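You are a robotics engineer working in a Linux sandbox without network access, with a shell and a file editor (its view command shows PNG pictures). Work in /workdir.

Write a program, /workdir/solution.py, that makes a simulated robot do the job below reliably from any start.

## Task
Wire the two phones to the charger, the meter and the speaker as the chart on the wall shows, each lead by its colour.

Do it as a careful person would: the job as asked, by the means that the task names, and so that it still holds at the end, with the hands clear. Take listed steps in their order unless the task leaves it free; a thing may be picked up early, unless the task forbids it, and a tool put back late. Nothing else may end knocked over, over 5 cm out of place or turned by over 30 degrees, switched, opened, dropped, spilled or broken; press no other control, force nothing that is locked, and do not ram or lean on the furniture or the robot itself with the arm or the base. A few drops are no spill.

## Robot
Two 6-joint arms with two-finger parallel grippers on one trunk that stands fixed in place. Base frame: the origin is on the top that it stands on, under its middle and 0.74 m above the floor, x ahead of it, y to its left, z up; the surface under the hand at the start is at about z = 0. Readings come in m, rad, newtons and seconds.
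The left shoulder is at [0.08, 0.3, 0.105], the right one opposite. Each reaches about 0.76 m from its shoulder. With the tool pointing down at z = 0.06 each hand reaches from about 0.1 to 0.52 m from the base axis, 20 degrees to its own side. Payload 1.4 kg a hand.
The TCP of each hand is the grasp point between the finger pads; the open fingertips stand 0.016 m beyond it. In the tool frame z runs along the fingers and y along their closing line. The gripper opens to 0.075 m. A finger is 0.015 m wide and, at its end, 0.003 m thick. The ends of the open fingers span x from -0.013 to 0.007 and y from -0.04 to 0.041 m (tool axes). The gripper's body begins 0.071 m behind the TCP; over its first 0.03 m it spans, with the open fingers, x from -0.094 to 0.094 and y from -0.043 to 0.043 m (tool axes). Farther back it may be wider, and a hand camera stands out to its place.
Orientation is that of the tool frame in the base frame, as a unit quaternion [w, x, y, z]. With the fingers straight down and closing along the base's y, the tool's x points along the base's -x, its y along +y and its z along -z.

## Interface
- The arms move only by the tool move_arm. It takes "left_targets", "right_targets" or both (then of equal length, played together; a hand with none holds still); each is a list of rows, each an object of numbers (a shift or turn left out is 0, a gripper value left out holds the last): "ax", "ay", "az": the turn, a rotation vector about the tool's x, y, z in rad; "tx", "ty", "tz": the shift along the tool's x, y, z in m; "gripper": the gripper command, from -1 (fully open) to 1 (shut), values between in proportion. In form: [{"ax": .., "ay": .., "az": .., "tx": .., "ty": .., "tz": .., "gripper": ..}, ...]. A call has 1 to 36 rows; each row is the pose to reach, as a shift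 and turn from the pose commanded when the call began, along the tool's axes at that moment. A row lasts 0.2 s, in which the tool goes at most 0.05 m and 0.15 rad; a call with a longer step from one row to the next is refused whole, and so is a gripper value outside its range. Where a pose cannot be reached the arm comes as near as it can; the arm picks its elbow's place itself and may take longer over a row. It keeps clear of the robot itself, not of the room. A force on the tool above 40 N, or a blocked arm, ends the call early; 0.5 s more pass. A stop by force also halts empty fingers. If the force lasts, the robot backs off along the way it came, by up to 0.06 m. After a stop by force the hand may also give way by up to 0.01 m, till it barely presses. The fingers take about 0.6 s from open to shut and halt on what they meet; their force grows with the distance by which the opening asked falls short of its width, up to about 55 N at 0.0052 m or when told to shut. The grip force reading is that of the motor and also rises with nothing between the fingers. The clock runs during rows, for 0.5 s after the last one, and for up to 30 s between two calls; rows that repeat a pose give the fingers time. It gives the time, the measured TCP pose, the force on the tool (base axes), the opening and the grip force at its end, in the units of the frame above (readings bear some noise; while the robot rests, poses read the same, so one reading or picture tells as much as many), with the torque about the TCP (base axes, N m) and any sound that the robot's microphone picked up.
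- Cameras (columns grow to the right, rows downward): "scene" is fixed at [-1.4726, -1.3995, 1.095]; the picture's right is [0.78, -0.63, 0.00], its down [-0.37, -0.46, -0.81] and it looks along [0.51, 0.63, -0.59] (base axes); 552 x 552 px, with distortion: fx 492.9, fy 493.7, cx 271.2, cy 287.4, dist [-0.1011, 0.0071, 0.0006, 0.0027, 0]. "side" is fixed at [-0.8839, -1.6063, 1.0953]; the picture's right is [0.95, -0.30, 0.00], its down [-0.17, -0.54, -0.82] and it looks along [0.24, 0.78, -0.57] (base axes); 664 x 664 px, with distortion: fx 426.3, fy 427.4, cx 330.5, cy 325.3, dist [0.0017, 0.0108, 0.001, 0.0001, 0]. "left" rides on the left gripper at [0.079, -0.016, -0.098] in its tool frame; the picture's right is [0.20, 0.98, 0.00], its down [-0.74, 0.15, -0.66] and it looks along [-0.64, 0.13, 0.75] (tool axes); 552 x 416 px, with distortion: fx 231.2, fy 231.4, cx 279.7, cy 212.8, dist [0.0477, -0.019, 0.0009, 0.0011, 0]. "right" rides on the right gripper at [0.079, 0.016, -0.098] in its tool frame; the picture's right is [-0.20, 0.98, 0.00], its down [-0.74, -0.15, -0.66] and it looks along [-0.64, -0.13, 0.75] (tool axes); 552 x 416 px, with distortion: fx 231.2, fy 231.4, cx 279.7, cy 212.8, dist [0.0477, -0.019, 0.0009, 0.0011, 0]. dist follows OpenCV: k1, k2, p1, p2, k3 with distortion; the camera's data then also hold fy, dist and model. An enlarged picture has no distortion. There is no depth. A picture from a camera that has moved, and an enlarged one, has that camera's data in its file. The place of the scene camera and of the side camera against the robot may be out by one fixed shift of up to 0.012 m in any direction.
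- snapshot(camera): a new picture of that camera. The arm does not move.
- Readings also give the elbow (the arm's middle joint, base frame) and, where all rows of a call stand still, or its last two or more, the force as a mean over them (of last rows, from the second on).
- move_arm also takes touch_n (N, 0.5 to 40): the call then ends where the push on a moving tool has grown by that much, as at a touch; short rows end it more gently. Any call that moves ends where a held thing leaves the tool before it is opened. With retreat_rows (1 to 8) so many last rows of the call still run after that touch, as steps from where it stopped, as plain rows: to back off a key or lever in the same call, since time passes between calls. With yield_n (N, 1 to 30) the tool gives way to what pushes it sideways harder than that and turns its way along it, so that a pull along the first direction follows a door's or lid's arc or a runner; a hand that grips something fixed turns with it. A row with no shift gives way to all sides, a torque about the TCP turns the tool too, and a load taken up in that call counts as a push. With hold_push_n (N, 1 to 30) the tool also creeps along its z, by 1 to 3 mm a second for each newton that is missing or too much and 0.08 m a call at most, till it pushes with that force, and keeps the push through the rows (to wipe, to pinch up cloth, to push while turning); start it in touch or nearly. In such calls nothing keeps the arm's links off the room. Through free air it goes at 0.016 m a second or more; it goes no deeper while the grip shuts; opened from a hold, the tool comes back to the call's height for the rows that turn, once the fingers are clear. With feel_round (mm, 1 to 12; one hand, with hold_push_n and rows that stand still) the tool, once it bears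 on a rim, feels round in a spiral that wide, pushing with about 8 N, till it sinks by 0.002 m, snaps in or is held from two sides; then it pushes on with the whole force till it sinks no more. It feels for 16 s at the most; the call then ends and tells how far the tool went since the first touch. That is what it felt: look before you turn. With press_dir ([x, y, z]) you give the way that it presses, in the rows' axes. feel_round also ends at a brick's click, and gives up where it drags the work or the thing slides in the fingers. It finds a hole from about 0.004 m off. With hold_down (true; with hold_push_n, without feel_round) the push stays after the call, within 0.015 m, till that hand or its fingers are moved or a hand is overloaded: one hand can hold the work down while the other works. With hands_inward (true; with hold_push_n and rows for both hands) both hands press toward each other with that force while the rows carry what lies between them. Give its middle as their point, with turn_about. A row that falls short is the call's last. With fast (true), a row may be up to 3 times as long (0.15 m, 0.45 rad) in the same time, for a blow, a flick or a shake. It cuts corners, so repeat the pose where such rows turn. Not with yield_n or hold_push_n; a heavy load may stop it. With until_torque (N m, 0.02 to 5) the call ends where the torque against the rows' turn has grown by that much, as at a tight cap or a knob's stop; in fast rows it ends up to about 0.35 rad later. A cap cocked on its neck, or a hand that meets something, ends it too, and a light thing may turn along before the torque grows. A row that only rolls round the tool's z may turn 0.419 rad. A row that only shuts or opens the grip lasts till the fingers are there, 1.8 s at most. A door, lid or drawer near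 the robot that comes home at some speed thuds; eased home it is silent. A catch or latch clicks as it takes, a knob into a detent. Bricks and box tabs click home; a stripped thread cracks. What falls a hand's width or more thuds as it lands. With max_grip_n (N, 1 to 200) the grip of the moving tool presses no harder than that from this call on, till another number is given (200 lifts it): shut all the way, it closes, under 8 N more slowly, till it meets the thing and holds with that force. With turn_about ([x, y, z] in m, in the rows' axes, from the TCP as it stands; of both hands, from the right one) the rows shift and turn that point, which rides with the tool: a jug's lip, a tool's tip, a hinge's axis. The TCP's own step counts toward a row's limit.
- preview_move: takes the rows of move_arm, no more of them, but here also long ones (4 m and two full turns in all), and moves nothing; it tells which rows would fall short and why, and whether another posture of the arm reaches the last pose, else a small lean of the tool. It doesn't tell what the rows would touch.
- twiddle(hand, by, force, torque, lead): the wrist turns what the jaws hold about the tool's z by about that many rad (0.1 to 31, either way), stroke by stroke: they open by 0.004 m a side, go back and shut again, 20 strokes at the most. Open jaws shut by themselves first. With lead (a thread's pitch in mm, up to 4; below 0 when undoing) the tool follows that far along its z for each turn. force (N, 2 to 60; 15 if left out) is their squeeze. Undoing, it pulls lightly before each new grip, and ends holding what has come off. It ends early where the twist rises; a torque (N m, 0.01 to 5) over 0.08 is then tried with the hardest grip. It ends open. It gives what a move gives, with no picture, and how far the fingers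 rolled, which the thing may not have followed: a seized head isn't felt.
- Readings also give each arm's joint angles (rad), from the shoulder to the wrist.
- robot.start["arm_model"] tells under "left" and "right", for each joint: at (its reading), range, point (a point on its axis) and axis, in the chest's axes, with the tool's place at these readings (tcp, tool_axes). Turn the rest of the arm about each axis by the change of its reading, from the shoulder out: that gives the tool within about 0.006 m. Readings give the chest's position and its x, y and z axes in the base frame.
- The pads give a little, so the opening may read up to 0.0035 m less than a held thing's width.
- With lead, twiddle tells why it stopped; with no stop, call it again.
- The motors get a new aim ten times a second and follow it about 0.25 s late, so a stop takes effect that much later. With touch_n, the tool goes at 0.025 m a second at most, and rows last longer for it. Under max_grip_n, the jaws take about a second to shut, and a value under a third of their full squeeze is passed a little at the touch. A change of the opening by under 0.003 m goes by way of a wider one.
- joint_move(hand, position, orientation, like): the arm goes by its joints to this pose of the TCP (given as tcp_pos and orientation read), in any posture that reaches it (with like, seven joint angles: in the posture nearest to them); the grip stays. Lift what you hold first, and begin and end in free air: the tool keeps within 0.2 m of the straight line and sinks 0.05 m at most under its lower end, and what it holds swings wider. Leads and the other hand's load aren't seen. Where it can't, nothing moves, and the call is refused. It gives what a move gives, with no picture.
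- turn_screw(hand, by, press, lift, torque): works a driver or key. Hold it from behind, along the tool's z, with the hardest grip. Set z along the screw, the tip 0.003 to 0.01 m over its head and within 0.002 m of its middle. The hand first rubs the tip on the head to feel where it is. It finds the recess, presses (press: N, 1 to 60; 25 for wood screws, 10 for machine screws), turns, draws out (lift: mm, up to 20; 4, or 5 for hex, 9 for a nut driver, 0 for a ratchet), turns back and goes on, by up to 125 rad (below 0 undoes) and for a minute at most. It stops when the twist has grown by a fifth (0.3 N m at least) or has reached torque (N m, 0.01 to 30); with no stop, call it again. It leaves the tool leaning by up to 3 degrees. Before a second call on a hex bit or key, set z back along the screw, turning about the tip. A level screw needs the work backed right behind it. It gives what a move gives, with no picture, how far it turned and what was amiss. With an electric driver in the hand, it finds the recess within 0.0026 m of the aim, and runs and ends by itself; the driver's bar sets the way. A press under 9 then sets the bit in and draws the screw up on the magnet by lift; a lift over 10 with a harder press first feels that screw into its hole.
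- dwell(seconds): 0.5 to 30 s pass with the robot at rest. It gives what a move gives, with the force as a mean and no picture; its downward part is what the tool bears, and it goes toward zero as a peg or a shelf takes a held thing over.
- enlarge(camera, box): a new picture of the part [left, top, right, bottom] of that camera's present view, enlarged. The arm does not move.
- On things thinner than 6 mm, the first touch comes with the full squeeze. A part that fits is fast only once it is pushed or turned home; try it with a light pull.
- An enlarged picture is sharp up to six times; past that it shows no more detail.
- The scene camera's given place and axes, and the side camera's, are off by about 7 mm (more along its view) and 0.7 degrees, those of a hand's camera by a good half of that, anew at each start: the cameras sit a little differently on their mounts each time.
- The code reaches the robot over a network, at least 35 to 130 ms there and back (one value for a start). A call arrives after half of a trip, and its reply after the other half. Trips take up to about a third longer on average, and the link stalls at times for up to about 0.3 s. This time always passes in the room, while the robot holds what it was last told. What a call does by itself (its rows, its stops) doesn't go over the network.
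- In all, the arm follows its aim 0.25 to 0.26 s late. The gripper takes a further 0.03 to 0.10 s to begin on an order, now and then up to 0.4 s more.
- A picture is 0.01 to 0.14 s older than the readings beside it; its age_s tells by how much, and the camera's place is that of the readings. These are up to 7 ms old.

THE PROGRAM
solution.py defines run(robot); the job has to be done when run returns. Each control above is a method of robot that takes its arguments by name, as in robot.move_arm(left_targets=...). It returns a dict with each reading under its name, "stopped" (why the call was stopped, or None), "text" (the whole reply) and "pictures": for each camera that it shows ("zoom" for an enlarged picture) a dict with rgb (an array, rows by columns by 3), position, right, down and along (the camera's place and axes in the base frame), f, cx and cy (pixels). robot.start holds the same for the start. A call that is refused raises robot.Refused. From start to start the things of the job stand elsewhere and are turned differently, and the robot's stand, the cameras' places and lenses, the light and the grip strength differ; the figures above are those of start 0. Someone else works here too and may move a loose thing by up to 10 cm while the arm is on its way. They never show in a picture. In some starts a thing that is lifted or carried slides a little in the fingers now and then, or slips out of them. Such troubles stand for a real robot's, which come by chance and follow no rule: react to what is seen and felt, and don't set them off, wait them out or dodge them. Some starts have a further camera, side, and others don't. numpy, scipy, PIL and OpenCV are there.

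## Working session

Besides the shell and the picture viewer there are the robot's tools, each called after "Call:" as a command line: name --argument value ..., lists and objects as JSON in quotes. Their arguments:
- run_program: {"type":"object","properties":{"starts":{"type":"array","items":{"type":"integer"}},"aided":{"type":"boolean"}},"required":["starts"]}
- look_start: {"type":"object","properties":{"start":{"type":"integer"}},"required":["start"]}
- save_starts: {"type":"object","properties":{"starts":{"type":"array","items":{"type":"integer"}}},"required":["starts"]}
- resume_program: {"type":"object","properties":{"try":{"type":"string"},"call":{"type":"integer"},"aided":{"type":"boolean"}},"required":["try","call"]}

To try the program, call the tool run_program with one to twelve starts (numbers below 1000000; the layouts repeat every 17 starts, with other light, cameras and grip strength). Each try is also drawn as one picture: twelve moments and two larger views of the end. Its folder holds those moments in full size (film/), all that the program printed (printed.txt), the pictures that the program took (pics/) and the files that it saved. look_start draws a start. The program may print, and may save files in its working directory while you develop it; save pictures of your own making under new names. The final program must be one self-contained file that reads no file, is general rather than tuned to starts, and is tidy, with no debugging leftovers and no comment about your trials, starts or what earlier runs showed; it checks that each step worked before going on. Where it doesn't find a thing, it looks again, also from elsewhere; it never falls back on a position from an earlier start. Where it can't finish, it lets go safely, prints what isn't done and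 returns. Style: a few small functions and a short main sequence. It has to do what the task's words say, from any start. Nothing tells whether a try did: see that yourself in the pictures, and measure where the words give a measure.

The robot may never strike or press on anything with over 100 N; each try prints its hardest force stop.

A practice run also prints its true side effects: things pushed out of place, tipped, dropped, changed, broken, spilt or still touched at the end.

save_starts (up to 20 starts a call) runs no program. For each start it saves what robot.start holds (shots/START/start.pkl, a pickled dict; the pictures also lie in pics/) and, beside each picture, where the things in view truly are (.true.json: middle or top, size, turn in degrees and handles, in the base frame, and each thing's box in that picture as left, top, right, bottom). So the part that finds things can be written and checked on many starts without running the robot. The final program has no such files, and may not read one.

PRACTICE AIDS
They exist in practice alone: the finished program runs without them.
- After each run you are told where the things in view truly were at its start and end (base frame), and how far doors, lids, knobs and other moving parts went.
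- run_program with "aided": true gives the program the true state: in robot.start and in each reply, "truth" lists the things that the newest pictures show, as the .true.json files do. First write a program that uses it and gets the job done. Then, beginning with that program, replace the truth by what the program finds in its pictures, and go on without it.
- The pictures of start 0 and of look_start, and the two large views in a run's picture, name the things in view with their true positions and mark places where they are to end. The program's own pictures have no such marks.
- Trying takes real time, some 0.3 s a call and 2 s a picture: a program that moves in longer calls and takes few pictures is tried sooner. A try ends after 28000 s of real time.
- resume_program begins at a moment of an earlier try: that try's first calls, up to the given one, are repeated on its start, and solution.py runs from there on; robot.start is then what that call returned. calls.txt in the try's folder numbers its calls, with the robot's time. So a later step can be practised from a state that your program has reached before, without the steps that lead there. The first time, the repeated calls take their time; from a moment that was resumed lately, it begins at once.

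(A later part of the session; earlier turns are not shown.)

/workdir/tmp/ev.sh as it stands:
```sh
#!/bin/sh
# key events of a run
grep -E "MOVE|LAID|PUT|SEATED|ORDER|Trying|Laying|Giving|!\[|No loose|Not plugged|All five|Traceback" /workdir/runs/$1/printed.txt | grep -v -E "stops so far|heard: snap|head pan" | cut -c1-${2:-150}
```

```bash
cd /workdir; ls runs | tail -15; wc -l dev/*.py
```

```text
033_start67
034_start49
034_start67
035_start170
035_start171
035_start172
035_start173
035_start174
035_start175
035_start177
035_start178
035_start182
035_start183
035_start184
035_start186
    81 dev/a_geom.py
   214 dev/b_vision.py
    36 dev/base.py
   102 dev/c_things.py
   235 dev/d_hand.py
    17 dev/e1.py
    16 dev/e2.py
    19 dev/e3.py
    22 dev/e4.py
    13 dev/e5.py
   159 dev/e_find.py
   380 dev/f_handle.py
   241 dev/g_job.py
    90 dev/geo0.py
    55 dev/hook.py
    11 dev/t1.py
    45 dev/t2.py
    45 dev/t3.py
    22 dev/t4.py
    25 dev/t5.py
   121 dev/vis0.py
    22 dev/x1.py
    32 dev/x10.py
    22 dev/x11.py
    11 dev/x12.py
    65 dev/x2.py
    78 dev/x3.py
   102 dev/x4.py
    16 dev/x5.py
     9 dev/x6.py
    33 dev/x7.py
    41 dev/x8.py
    37 dev/x9.py
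  2417 total
```

```bash
cd /workdir; sh tmp/ev.sh 035_start177 200
```

```text
[38] ORDER black {'black': ['orange'], 'blue': ['black', 'orange', 'red'], 'orange': ['purple', 'red'], 'purple': ['blue'], 'red': ['black', 'orange']}
[43] MOVE orange meter IN (13, 8) [-56.7 30.6 4.6 | 2.3 0.3 -9.7] False left 22 0 cost 0.88 [-100.  310.] 58.7
[50] LAID -1 [-120.  390.]
[54] PUT [-120.  310.    4.] 0 0.0
[65] ORDER black {'black': [], 'blue': ['red'], 'orange': ['purple', 'red'], 'purple': ['blue'], 'red': ['black']}
[70] MOVE black speaker AUX (10, 10) [-143.6 152.8 3.6 | 1.1 2.7 57.4] False left 22 0 cost 0.91 [  0. 155.] 109.2
[77] LAID 1 [-120.   70.]
[81] PUT [-120.  150.    4.] 0 0.0
[89] MOVE black white phone jack (10, 10) [-114.3 91.5 4.3 | -0.5 -1.8 -20.4] True left 40 0 cost 0.03 None 147.4
[122] SEATED white phone jack
[127] MOVE black speaker AUX (10, 10) [-70.0 175.5 4.4 | 0.0 -1.5 17.5] True left 40 0 cost 0.03 None 191.4
[152] SEATED speaker AUX
[161] ORDER red {'blue': ['red'], 'orange': ['purple', 'red'], 'purple': ['blue'], 'red': []}
[166] MOVE red speaker 5 V (11, 11) [-87.3 -23.7 4.7 | 0.1 -0.2 21.5] False left 22 0 cost 1.04 [  0. 195.] 240.5
[173] LAID 1 [-120.   40.]
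[177] PUT [-110.  130.    4.] 0 0.082
[185] MOVE red speaker 5 V (11, 11) [-96.2 131.6 4.9 | -0.6 5.1 -4.7] True left 40 0 cost -0.08 None 278.2
[212] SEATED speaker 5 V
[217] MOVE red charger 5 V (11, 11) [-112.3 36.9 4.9 | 0.7 0.2 -47.8] True left 40 0 cost 0.03 None 313.5
[250] SEATED charger 5 V
[259] ORDER orange {'blue': ['purple'], 'orange': [], 'purple': ['blue']}
[264] MOVE orange meter IN (13, 8) [-102.3 309.6 4.5 | 0.9 0.2 7.3] False left 22 0 cost 1.19 [   0. -146.] 371.3
[271] LAID -1 [-120.  -60.]
[275] PUT [ -90. -120.    4.] 0 0.044
[283] MOVE orange charger 2 (16, 9) [-110.4 -60.8 4.0 | -1.7 3.4 29.8] True left 40 0 cost -0.00 None 413.5
[310] SEATED charger 2
[315] MOVE orange meter IN (13, 8) [-44.1 -129.9 4.4 | 0.6 3.6 1.5] True left 40 0 cost 0.03 None 449.4
[350] SEATED meter IN
[359] ORDER blue {'blue': ['purple'], 'purple': ['blue']}
[363] MOVE purple meter OUT (16, 9) [-14.9 -16.5 4.8 | 0.6 1.1 -13.0] False left 40 0 cost 1.68 [-100.  390.] 501.1
  ![368] heard: pop
[371] LAID 1 [-120.  310.]
[375] PUT [-120.  390.    4.] 0 0.0
[386] ORDER blue {'blue': [], 'purple': ['blue']}
[390] MOVE blue white phone USB (13, 8) [-62.8 -239.5 3.7 | -1.7 0.9 -2.8] False right 22 0 cost 1.28 [  0.   -48.78] 566.4
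[397] LAID 1 [-120. -200.]
[401] PUT [-120. -110.    4.] 0 0.073
[409] MOVE blue charger 1 (16, 9) [-106.5 -177.8 3.3 | -0.1 0.2 -17.2] False left 22 0 cost 1.31 [  0. -40.] 561.4
[417] LAID -1 [-140.   10.]
[421] PUT [-170.  -40.    4.] 0 0.075
[429] MOVE blue white phone USB (13, 8) [-142.0 1.5 3.4 | 0.4 1.5 8.5] True left 40 0 cost -0.01 None 651.0
[458] SEATED white phone USB
[463] MOVE blue charger 1 (16, 9) [-132.1 -55.0 2.7 | 2.8 -0.1 -53.6] True left 40 0 cost -0.00 None 688.9
[488] SEATED charger 1
[497] ORDER purple {'purple': []}
[502] MOVE purple pink phone USB (13, 8) [-107.1 313.6 3.9 | 0.6 -0.3 -22.8] False left 22 0 cost 1.20 [   0.   -250.42] 739.3
[509] LAID -1 [-120. -200.]
[513] PUT [-120. -260.    4.] 0 0.02
[522] MOVE purple meter OUT (16, 9) [-111.1 -219.0 3.5 | -0.3 3.0 10.4] True right 40 0 cost -0.00 None 792.3
[570] SEATED meter OUT
[575] MOVE purple pink phone USB (13, 8) [-69.7 -279.3 3.2 | 0.9 0.4 -19.8] True right 40 0 cost 0.03 None 849.7
[600] SEATED pink phone USB
[626] ORDER red {'red': []}
[630] MOVE red charger 5 V (11, 11) [-8.3 -38.1 5.2 | -7.5 14.2 -48.8] True left 40 0 cost -0.05 None 910.7
  ![633] stopped in row 7 (left hand): the force on the tool passed its limit at 40 N (the readings are from after the stop); the commanded pose is now the measured one
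Trying again: stopped in row 7 (left hand): the force on the tool passed its limit at 40 N (the readings are from after the stop); the commanded pose is now the measured one
[638] MOVE red charger 5 V (11, 11) [-8.2 -37.4 3.9 | -6.1 15.5 -47.5] True left 40 0 cost 2.45 None 922.6
Trying again: the fingers do not close on one red plug alone
[649] MOVE red charger 5 V (4, 4) [-59.7 20.5 2.0 | 0.0 0.0 -30.0] False left 5 0 cost 4.34 None 939.2
[655] PUT [-90. 140.   4.] -40 0.105
[662] MOVE red charger 5 V (11, 11) [-28.4 167.2 8.0 | 48.8 17.4 39.1] True left 40 0 cost -0.01 None 956.6
Trying again: the fingers do not close on one red plug alone
  ![669] left hand out of reach, approached as far as the arm can: row 1 (row 1: the arm can't take that pose from this posture; short by 0.0 m and 0.087 rad)
[673] MOVE red charger 5 V (11, 11) [-30.5 168.4 8.4 | 28.8 11.9 42.7] True left 40 0 cost 2.50 None 971.5
[680] PUT [-110.   30.    4.] 0 0.1
[687] MOVE red charger 5 V (11, 11) [-75.7 81.4 12.8 | 3.7 20.1 38.8] True left 40 0 cost -0.01 None 991.1
Trying again: one red plug is no longer where it was
[694] MOVE red charger 5 V (4, 4) [-134.6 15.0 2.0 | 0.0 0.0 50.0] False left 5 0 cost 2.34 None 998.9
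[700] PUT [-80. 140.   4.] 40 0.055
  ![701] stopped in row 11 (left hand): the force on the tool passed its limit at 40 N (the readings are from after the stop); the commanded pose is now the measured one
Trying again: stopped in row 11 (left hand): the force on the tool passed its limit at 40 N (the readings are from after the stop); the commanded pose is now the measured one
[706] MOVE red charger 5 V (11, 11) [-77.1 82.9 13.7 | 2.1 0.6 49.1] True left 40 0 cost 2.49 None 1014.5
Trying again: one red plug is no longer where it was
[713] MOVE red charger 5 V (11, 11) [-77.0 83.5 14.5 | 0.6 -1.8 49.0] True left 40 0 cost 5.00 None 1022.4
Trying again: one red plug is no longer where it was
[720] MOVE red charger 5 V (11, 11) [-77.2 84.1 14.1 | 1.8 -1.3 49.5] True left 40 0 cost 7.50 None 1030.2
Trying again: one red plug is no longer where it was
[727] MOVE red charger 5 V (11, 11) [-77.2 84.0 14.0 | 2.3 -0.4 48.9] True left 40 0 cost 10.00 None 1038.2
Trying again: one red plug is no longer where it was
[753] ORDER red {'black': ['red'], 'red': []}
[757] MOVE red charger 5 V (4, 4) [-151.5 40.3 2.0 | 0.0 0.0 60.0] False left 5 0 cost 2.34 None 1071.7
[763] PUT [-80. 140.   4.] 40 0.063
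[770] MOVE red charger 5 V (11, 11) [-67.6 77.6 5.5 | -4.7 0.3 48.0] True left 40 0 cost -0.02 None 1091.0
Trying again: one red plug is no longer where it was
[777] MOVE red charger 5 V (11, 11) [-73.1 82.8 13.3 | 2.1 -0.2 49.6] True left 40 0 cost 12.49 None 1099.6
Trying again: one red plug is no longer where it was
[784] MOVE red charger 5 V (11, 11) [-73.2 82.7 13.6 | 1.4 -0.9 49.8] True left 40 0 cost 14.99 None 1107.8
Trying again: one red plug is no longer where it was
[791] MOVE red charger 5 V (11, 11) [-74.2 83.1 14.4 | 1.1 -1.4 49.4] True left 40 0 cost 17.49 None 1116.0
Trying again: one red plug is no longer where it was
[798] MOVE red charger 5 V (11, 11) [-74.7 83.4 14.7 | 1.1 -2.4 49.8] True left 40 0 cost 19.99 None 1124.1
Trying again: one red plug is no longer where it was
[805] MOVE red charger 5 V (11, 11) [-74.5 83.2 14.9 | 1.3 -0.9 49.1] True left 40 0 cost 22.49 None 1132.4
Trying again: one red plug is no longer where it was
[812] MOVE red charger 5 V (11, 11) [-73.5 83.3 13.3 | -2.9 -3.8 48.5] True left 40 0 cost 24.99 None 1140.4
Trying again: one red plug is no longer where it was
[819] MOVE red charger 5 V (11, 11) [-74.8 83.5 15.0 | 0.3 -1.6 49.0] True left 40 0 cost 27.49 None 1148.2
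Trying again: one red plug is no longer where it was
[826] MOVE red charger 5 V (11, 11) [-74.3 83.5 15.0 | 0.4 -1.8 49.0] True left 40 0 cost 30.00 None 1156.5
Trying again: one red plug is no longer where it was
[833] MOVE red charger 5 V (11, 11) [-74.7 83.4 14.7 | 1.1 -1.1 48.9] True left 40 0 cost 32.49 None 1164.4
Trying again: one red plug is no longer where it was
[844] ORDER black {'black': []}
No loose black plug is in sight and within reach.
Not plugged in: speaker AUX, white phone jack, charger 5 V
```

```bash
cd /workdir; cat dev/f_handle.py
```

```text
# ---------------------------------------------------------------- the bench

SEARCH_PLACES = grid((-.11, -.24), np.linspace(-.33, .42, 7), [0])


class Bench:
    """Both hands, of which one works while the other is parked, and what is known of the table."""

    def __init__(self, robot):
        self.hands = [Hand(robot, 'right'), Hand(robot, 'left')]
        self.hand = None
        self.mishaps = (Trouble, robot.Refused, np.linalg.LinAlgError)
        self.seated = set()  # the sockets that have their plug
        self.tried = []  # the places where a grip is not to be counted on again
        self.maps = {colour: np.zeros(TABLE.shape[:2], np.float32) for colour in LEAD_COLOURS}

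    def use(self, hand):
        if self.hand not in (None, hand):
            self.hand.park()
        self.hand = hand
        return hand

    def seated_boxes(self):
        return [carry(socket_pose(name), plug_box(PLUGS[SOCKETS[name][1]])) for name in self.seated]

    def clutter(self, colours):
        """A map of where leads of these colours were last seen."""
        return np.max([self.maps[colour] * (colour in colours) for colour in self.maps], 0)

    def tries(self, plug):
        return sum(norm(place - middle(plug.pose)) < 10 * MM for place in self.tried)

    def locate(self, point=None, size=None, tip=None):
        """A picture whose pose is put right by the shelf in it, and whether that worked."""
        picture = self.hand.look(point, size)
        for box in self.seated_boxes():
            picture.cover(grid(*box.T), 2 * MM)
        if tip is not None:
            picture.cover(carry(self.hand.pose() @ tip, grid((-.05, 0), (-.008, .008), (-.006, .006))), MM)
        return picture, see_shelf(self.hand, picture)

    def look_over(self, place, height=.23):
        """A top view of the table round a place, or None if no hand can take it. It updates the leads' maps."""
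        hands = sorted(self.hands, key=lambda hand: hand is not self.hand)
        for yaw, hand, tilt in product((0, 35, -35, 70, -70), hands, (12, 22, 0, -10)):
            pose = tool((0, 0, 0), yaw * DEG, tilt * DEG)
            sight = carry(pose, [-.36, 0, 1])
            pose = frame([*place[:2], 0] + height * sight / sight[2]) @ pose @ frame(-hand.eye[:3, 3])
            if hand.leeway(pose) > .08:
                self.use(hand).travel(pose)
                picture = self.locate()[0]
                show('over', picture)  #D
                view = TopView(picture)
                sharp = (view.free > 0) & (norm(TABLE[..., :2] - place[:2], axis=2) < height)
                for colour, shown in self.maps.items():
                    shown[sharp] = view.shows(colour)[sharp]
                return view
        return None


def calibrate(bench, hand):
    """Learn where the hand's camera, the arm and the shelf truly are."""
    if bench.hand:
        hand.errors[18:], hand.doubt[18:, 18:] = bench.hand.errors[18:], np.eye(3) * .012 ** 2
    side, here = bench.use(hand).outward, hand.pose()[:3, 3]
    hand.go(tool(here + [-.04, -.03 * side, .1], 0, 40 * DEG), tool(here + [-.04, -.08 * side, .2], 0, 80 * DEG))
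    hand.calibrate_eye()
    hand.go(tool(here + [-.08, -.2 * side, .06], 0, 35 * DEG))
    seen = bench.locate()[1]
    for x, y, z, yaw, tilt in ((-.1, .03, .12, 0, 30), (-.06, .15, .08, 15, 40), (-.13, .07, .08, -25, 45),
                               (-.15, .09, .14, 20, 20), (-.06, .03, .075, 0, 35)):
        hand.go(tool((x, side * y - hand.errors[19], z if seen else z + .06), side * yaw * DEG, tilt * DEG))
        seen += bench.locate()[1]
    say(hand.side, 'eye', hand.eye[:3, 3] * 1000, 'shelf', hand.errors[18:] * 1000, seen)  #D
    if seen < 2:
        raise Trouble('the shelf is not to be seen')


def sizes_of(kinds):
    """The sizes of these kinds of plug as they lie, flat or on edge."""
    return {PLUGS[kind][:2][::way]: kind for kind in kinds for way in (1, -1)}


def close_up(bench, view, pose):
    """An enlarged picture of a plug in a view that has just been taken."""
    picture = bench.hand.look(middle(pose), .1)
    picture.pose = view.pose
    return picture


def find_plugs(bench, colour, kinds, start):
    """Search the table, from start outward, for a lead's loose plugs and for free cable behind them."""
    plugs, cables = [], []
    for looks, place in enumerate([start, *sorted(SEARCH_PLACES, key=lambda place: norm(place - start))]):
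        view = bench.look_over(place)
        for rank, guess in enumerate(spot_plugs(view, colour, .55) if view else ()):
            if len(plugs) < len(kinds) and all(norm(middle(guess) - middle(plug.pose)) > 12 * MM for plug in plugs):
                plug = examine(close_up(bench, view, guess), colour, sizes_of(kinds), middle(guess))
                plugs += [plug] if plug else []
                if plug or rank < len(spot_plugs(view, colour, .75)):
                    cables += spot_cable(view, colour, guess @ shift(-.08), guess)
        if len(plugs) == len(kinds) or plugs and looks >= 1 or cables and looks >= 3:
            break
    return plugs + cables


# ---------------------------------------------------------------- gripping a plug

TILT = 40 * DEG  # at this tilt the fingers' far edges stay clear of a device's face
TILTS = np.r_[TILT, np.radians((22, 5, -10, -22))]  # the last ones are for places close to a shoulder
GRIP_ROOM, HANGING_HEIGHT = 10 * MM, .46
SHORTFALL = 1.2 * MM  # the arm stops about so far above its aim
OVER_CABLES = 3.5 * MM  # fingertips at this height pass over a cable that lies on the table
SPOTS = TABLE[::10, ::10].reshape(-1, 3)
Grasp = namedtuple('Grasp', 'hand tilt turn')


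def grasp_pose(size, tilt=TILT, turn=0.):
    """The tool's pose in the frame of a level plug, with its fingertips just above the plug's underside."""
    corner = np.array([-5.5, 0, .7 - size[1] / 2 - 13 * min(np.sin(tilt), 0)]) * MM
    return level(MIDDLE, turn) @ tool(corner, 0, tilt) @ frame(-FINGERTIP * [1, 0, 1])


def upright(pose, most_roll=0, most_pitch=0):
    """A plug's pose, levelled about its middle till it leans by no more than so many degrees."""
    yaw, pitch, roll = Rotation.from_matrix(pose[:3, :3]).as_euler('ZYX', degrees=True)
    angles = yaw, np.clip(pitch, -most_pitch / 15, most_pitch), np.clip(.7 * roll, -most_roll, most_roll)
    return frame(middle(pose), Rotation.from_euler('ZYX', angles, degrees=True).as_matrix()) @ frame(-MIDDLE)


def on_edge(plug):
    return plug.size[0] < plug.size[1]


def leans(plug):
    """Whether a flat plug stands on its edge, or is on its way there."""
    return on_edge(plug) or plug.size[0] > plug.size[1] and abs(plug.pose[2, 1]) > np.sin(25 * DEG)


def clearance(bench, pose, width):
    """How far the gripper stays from the shelf, the devices, the seated plugs and the things beside the shelf."""
    finger = np.vstack([np.linspace(a, b, 6).reshape(-1, 3) for a, b in zip(FINGER, FINGER[1:])]) + [0, width / 2, 0]
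    body = grid(np.linspace(-94, 94, 9), (-45, 0, 45), (-71, -100)) * MM
    points = carry(pose, np.vstack([finger, finger * [1, -1, 1], body]))[:, None]
    boxes = np.array([*SHELF.solids, *bench.seated_boxes(), [[-.3, -1, -1], [1, SHELF_ENDS[0] * MM - .065, .025]]])
    return np.maximum(boxes[:, 0] - points, points - boxes[:, 1]).max(2).min()


def possible_grasps(bench, plug):
    """The ways to grip a plug that are within reach and clear, or else the least cramped one."""
    room = {}
    for turn, tilt, hand in product((0, np.pi), TILTS[int(on_edge(plug)):], bench.hands):
        pose = upright(plug.pose) @ grasp_pose(plug.size, tilt, turn)
        if hand.leeway(pose, aloft(pose)) > .05:
            room[Grasp(hand, tilt, turn)] = clearance(bench, pose, plug.size[0] * MM + GRIP_ROOM)
    return [grasp for grasp in room if room[grasp] >= min(3 * MM, max(room.values()))]


def look_close(bench, plug):
    """The pose to grip a plug in, as seen from just above it, and how much higher what lies beside it makes that."""
    picture = bench.hand.look(middle(plug.pose), .09)
    if plug.kind == 'cable':
        parts = spot_cable(TopView(picture), plug.colour, plug.pose, plug.pose @ plug.ahead)
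        say(' cable', [fmt(gap(plug.pose, part.pose)) for part in parts]); show('cable', picture, *[(plug_shape(plug.size, plug.colour), part.pose) for part in parts[:1]])  #D
        if not parts:
            raise Trouble(f'the {plug.colour} cable does not lie free')
        return shift(z=-3 * MM) @ parts[0].pose, 0
    seen = examine(picture, plug.colour, {plug.size: plug.kind}, middle(plug.pose))
    if not seen:
        raise Trouble(f'one {plug.colour} plug is no longer where it was')
    if covered(picture, seen) and bench.tries(plug) < 3:
        raise Trouble(f'another lead lies across one {plug.colour} plug')
    pose = upright(seen.pose, 14, 30)
    fingertips = carry(pose @ grasp_pose(plug.size), FINGERTIP * [1, 0, 1])[2]
    return shift(z=-SHORTFALL) @ pose, max(OVER_CABLES - fingertips, 0) * crowded(picture, seen)


def pick(bench, plug, grasp):
    """Grip a plug firmly, or a cable lightly. Tells if the grip is good enough to push the plug in."""
    hand = bench.use(grasp.hand)
    above = [shift(z=.06) @ upright(plug.pose) @ grasp_pose(plug.size, min(tilt * DEG, grasp.tilt), grasp.turn)
             for tilt in (15, 25, 40)]
    bench.tried.append(middle(plug.pose))
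    hand.travel(max(above, key=lambda pose: hand.leeway(pose) > .05), grip=max(plug.size) * MM + GRIP_ROOM)
    pose, higher = look_close(bench, plug)
    grip = shift(z=higher) @ pose @ grasp_pose(plug.size, grasp.tilt, grasp.turn)
    hand.go(shift(z=.02) @ grip)
    hand.go(grip, stride=7 * MM)
    say(' miss', fmt(gap(hand.pose(), grip)), 'higher', round(higher * 1000, 1))  #D
    if plug.kind == 'cable':
        hand.open(2 * MM)
        say(' width', hand.read('width') * 1000, plug.size, hand.read('gripper_force')); show('shut', hand.look(middle(plug.pose), .07))  #D
        return False
    hand.close(10)
    width = hand.read('width') / MM
    say(' width', width, plug.size, hand.read('gripper_force')); show('shut', hand.look(middle(plug.pose), .07))  #D
    if not plug.size[0] - 2.5 < width < max(plug.size) + 2.5:
        raise Trouble(f'the fingers do not close on one {plug.colour} plug alone')
    hand.close(200)
    bench.tried.pop()
    return higher < MM and width < plug.size[0] + 1


def let_go(hand):
    hand.open(min(hand.read('width') + 9 * MM, FULL_WIDTH))
    hand.go(shift(z=.05) @ hand.pose() @ shift(z=-.015))


def free_hand(bench):
    """After a mishap, lower what the hand still holds to the table in front of the shelf, and let go."""
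    hand = bench.hand
    x, y, z = hand.pose()[:3, 3]
    with suppress(*bench.mishaps):
        if hand.holds() and z > .035:
            hand.travel(tool((min(x, -.1), y, .025), heading(hand.pose()), 22 * DEG))
    with suppress(*bench.mishaps):
        let_go(hand)


def high_poses(hand, side, *places):
    """Poses in the air, with the held plug heading away from the shoulder, or to a side of that, and hardly up."""
    poses = []
    for place in places:
        x, y, _ = place + hand.errors[18:] - hand.points[0]
        options = (tool(place, np.arctan2(y, x) + aside * DEG, tilt * DEG) for aside, tilt in product(
            dict.fromkeys((45 * side, 30 * side, 0, 25, -25)), (*range(40, 105, 5), 30, 20)))
        poses += islice((pose for pose in options if hand.leeway(pose) > .1), 1)
    if not poses:
        raise Trouble('a place is out of reach')
    return poses


def lift(hand, x, y):
    """Lift the held plug over a place, till its lead hangs clear of the table and of the other leads."""
    x, y = np.clip([x, y], [-.16, -.31], [-.03, .42])
    rise = high_poses(hand, 0, (x, y, .15), (x, y, .25), (x, y, .35), (-.11, y, HANGING_HEIGHT))
    hand.go(shift(z=.035) @ hand.pose(), *rise, stride=25 * MM)


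def lay(hand, landing, side):
    """Set the lower plug of a hanging lead on a spot, and draw the lead away to one side.

    The upper plug heads to that side, so that the lower one falls the same way up.
    """
    top, = high_poses(hand, side, (*landing[:2], HANGING_HEIGHT))
    x, y, _ = carry(level(landing, heading(top)), [.04, 0, 0]) - [.012, side * .007, 0]
    hand.go(*high_poses(hand, side, (x, y, HANGING_HEIGHT)), stride=20 * MM)
    hand.robot.dwell(seconds=1)
    hand.go(*high_poses(hand, side, (x, y, .38), (x - .04, y + side * .09, .27), (x - .06, y + side * .11, .2)),
            stride=15 * MM)


def curled(pose):
    return abs(heading(pose)) > 85 * DEG


def put_down(bench, plug, grasp, costs, anchor):
    """Lay the held plug on the cheapest spot within reach; gives that spot. One on its edge is tipped over.

    A held cable gets no farther from the lead's other end, at anchor, and is hardly turned.
    """
    hand, tip_over = grasp.hand, on_edge(plug) * RNG.choice((-1, 1)) * 40 * DEG
    grip = grasp_pose(plug.size, max(grasp.tilt, 0), grasp.turn)
    grip = frame(-MIDDLE, rot([tip_over, 0, 0])) @ inv(plug.ahead) @ grip
    yaws, best_yaw, tether = np.arange(-3, 4) * 40 * DEG, .05 * heading(plug.pose), 1
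    if plug.kind == 'cable':
        best_yaw = np.clip(heading(plug.pose @ plug.ahead), -.7, .7)
        tether = max(norm(hand.pose()[:3, 3] - anchor) + .01, .2)
    for choice in np.argsort(costs[:, None] + .15 * np.abs(yaws - best_yaw), None)[:1500]:
        spot, yaw = SPOTS[choice // len(yaws)], yaws[choice % len(yaws)]
        pose = level([*spot[:2], (plug.size[1] / 2 + 1.5) * MM], yaw) @ grip
        if norm(pose[:3, 3] - anchor) < tether and hand.leeway(pose, aloft(pose)) > .08:
            say('PUT', spot * 1000, round(yaw / DEG), round(float(costs[choice // len(yaws)]), 3))  #D
            hand.travel(shift(z=.02) @ pose, stride=25 * MM)
            hand.go(pose, stride=8 * MM)
            let_go(hand)
            return spot
    raise Trouble(f'there is no room for one {plug.colour} plug')


# ---------------------------------------------------------------- plugging in

STIFFNESS = np.array([80, 80, 80, 10, 10, 10])  # of the joints, in N m per radian
STAND_OFF, AIM_HIGH = 3 * MM, .6 * MM
HOME_FORCE = 13  # takes a plug the last millimetre after its snap


def see_held(hand, plug):
    """Measure the plug's pose in the fingers."""
    prior = hand.pose() @ inv(grasp_pose(plug.size)) @ shift(y=hand.outward * .5 * MM)
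    picture, shape = hand.look(middle(prior), .045), plug_shape(plug.size, plug.colour)
    if plug.colour != 'black':
        hand.hide_fingers(picture, [-hand.outward])
    pose, _, share = fit(shape, [picture], prior, spread((3.5, .4, 2), (1, 3, .7), MIDDLE), (5, 3, 2, 1, 1))
    x, _, z, _, pitch, _ = gap(prior @ frame(MIDDLE), pose @ frame(MIDDLE))
    say(' held', fmt(gap(prior, pose)), round(share, 2)); show('held', picture, (shape, pose))  #D
    if share < .4 or abs(x) > 6 * MM or z < -4 * MM or abs(pitch) > 6 * DEG:
        raise Trouble(f'one {plug.colour} plug has shifted in the fingers')
    return inv(hand.pose()) @ pose


def see_tip(bench, tip, seat):
    """The pose of the held plug's tip in the frame of its socket."""
    picture, seen = bench.locate(seat[:3, 3], .22, tip)
    if not seen:
        raise Trouble('a socket is not to be seen')
    return inv(seat) @ picture.pose @ inv(bench.hand.eye) @ tip


def aim(bench, tip, seat, goal):
    """Bring the tip to a pose in front of its socket; gives the pose that it came to."""
    pose = see_tip(bench, tip, seat)
    for allowed in np.array([.6, .7, .8, .9, 1.1]) * MM:
        bench.hand.glide(gap(pose @ inv(tip), goal @ inv(tip)), np.array([.02, 0, 0]))
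        pose = see_tip(bench, tip, seat)
        say(' aim', fmt(gap(goal, pose)))  #D
        if np.abs(gap(goal, pose)[1:3]).max() < allowed:
            break
    return pose


def push(bench, tip, length, seat, pose):
    """Push the plug with growing force till it snaps in; if it does not, draw it back. Tells if it is home.

    The joints are soft, so each is turned on by as much as the force will bend it back.
    """
    hand = bench.hand
    start, sent, hand.heard = shift(-pose[0, 3]) @ hand.pose(), hand.joints(), ''

    def press(depth, force):
        nonlocal sent
        before, joints = sent, hand.reach(shift(depth) @ start, sent)
        tcp, rates = hand.forward(joints)
        sent = joints + rates.T @ np.r_[force, 0, 0, np.cross(tcp[:3, :3] @ tip[:3, 3], [force, 0, 0])] / STIFFNESS
        try:
            hand.play(np.linspace(before, sent, 5)[[0, 1, 2, 3, 4, 4]])
        except bench.mishaps:
            if not hand.holds() and 'snap' not in hand.heard:
                raise
            sent = hand.joints()

    def tip_now():
        place = (inv(seat) @ bench.locate(seat[:3, 3], .22, tip)[0].pose @ inv(hand.eye) @ tip)[:3, 3]
        say('  push', force, fmt(shift(*place)), hand.read('ft_force'), hand.heard)  #D
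        return place

    depth = 0
    for force in (0, 2, 4.5, 7, 10, 13, 16, 20):
        press(np.clip(depth, 0, .014) + 2 * MM, force)
        depth, *aside = tip_now() - [0, 0, AIM_HIGH]
        if 'snap' in hand.heard:
            press(depth + 2 * MM, max(force, HOME_FORCE))
            press(depth, 0)
            return True
        if depth > length + 3 * MM or force > 4 and depth < 2 * MM and (np.abs(aside).max() > 2.2 * MM or force > 12):
            break
    for force in (0, -4, -8, -12):
        press(-10 * MM, force)
        if tip_now()[0] < -4 * MM:
            break
    press(-20 * MM, 0)
    return False


def plug_in(bench, plug, socket):
    """Measure the held plug against the plain front of the shelf, aim it and push it home."""
    hand, seat, length = bench.hand, socket_pose(socket), PLUGS[plug.kind][2] * MM
    showing = shift(-.058, seat[1, 3], .02) @ grasp_pose(plug.size)
    hand.travel(showing, stride=25 * MM)
    for higher in (0, .6 * MM, 0):
        tip = see_held(hand, plug) @ shift(length)
        hand.go(seat @ shift(-.022) @ inv(tip), stride=15 * MM)
        if push(bench, tip, length, seat, aim(bench, tip, seat, shift(-STAND_OFF, 0, AIM_HIGH + higher))):
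            bench.seated.add(socket)
            say('SEATED', socket)  #D
            return let_go(hand)
        hand.go(showing, stride=15 * MM)
    raise Trouble(f'the {plug.colour} plug does not go into {socket}')
```

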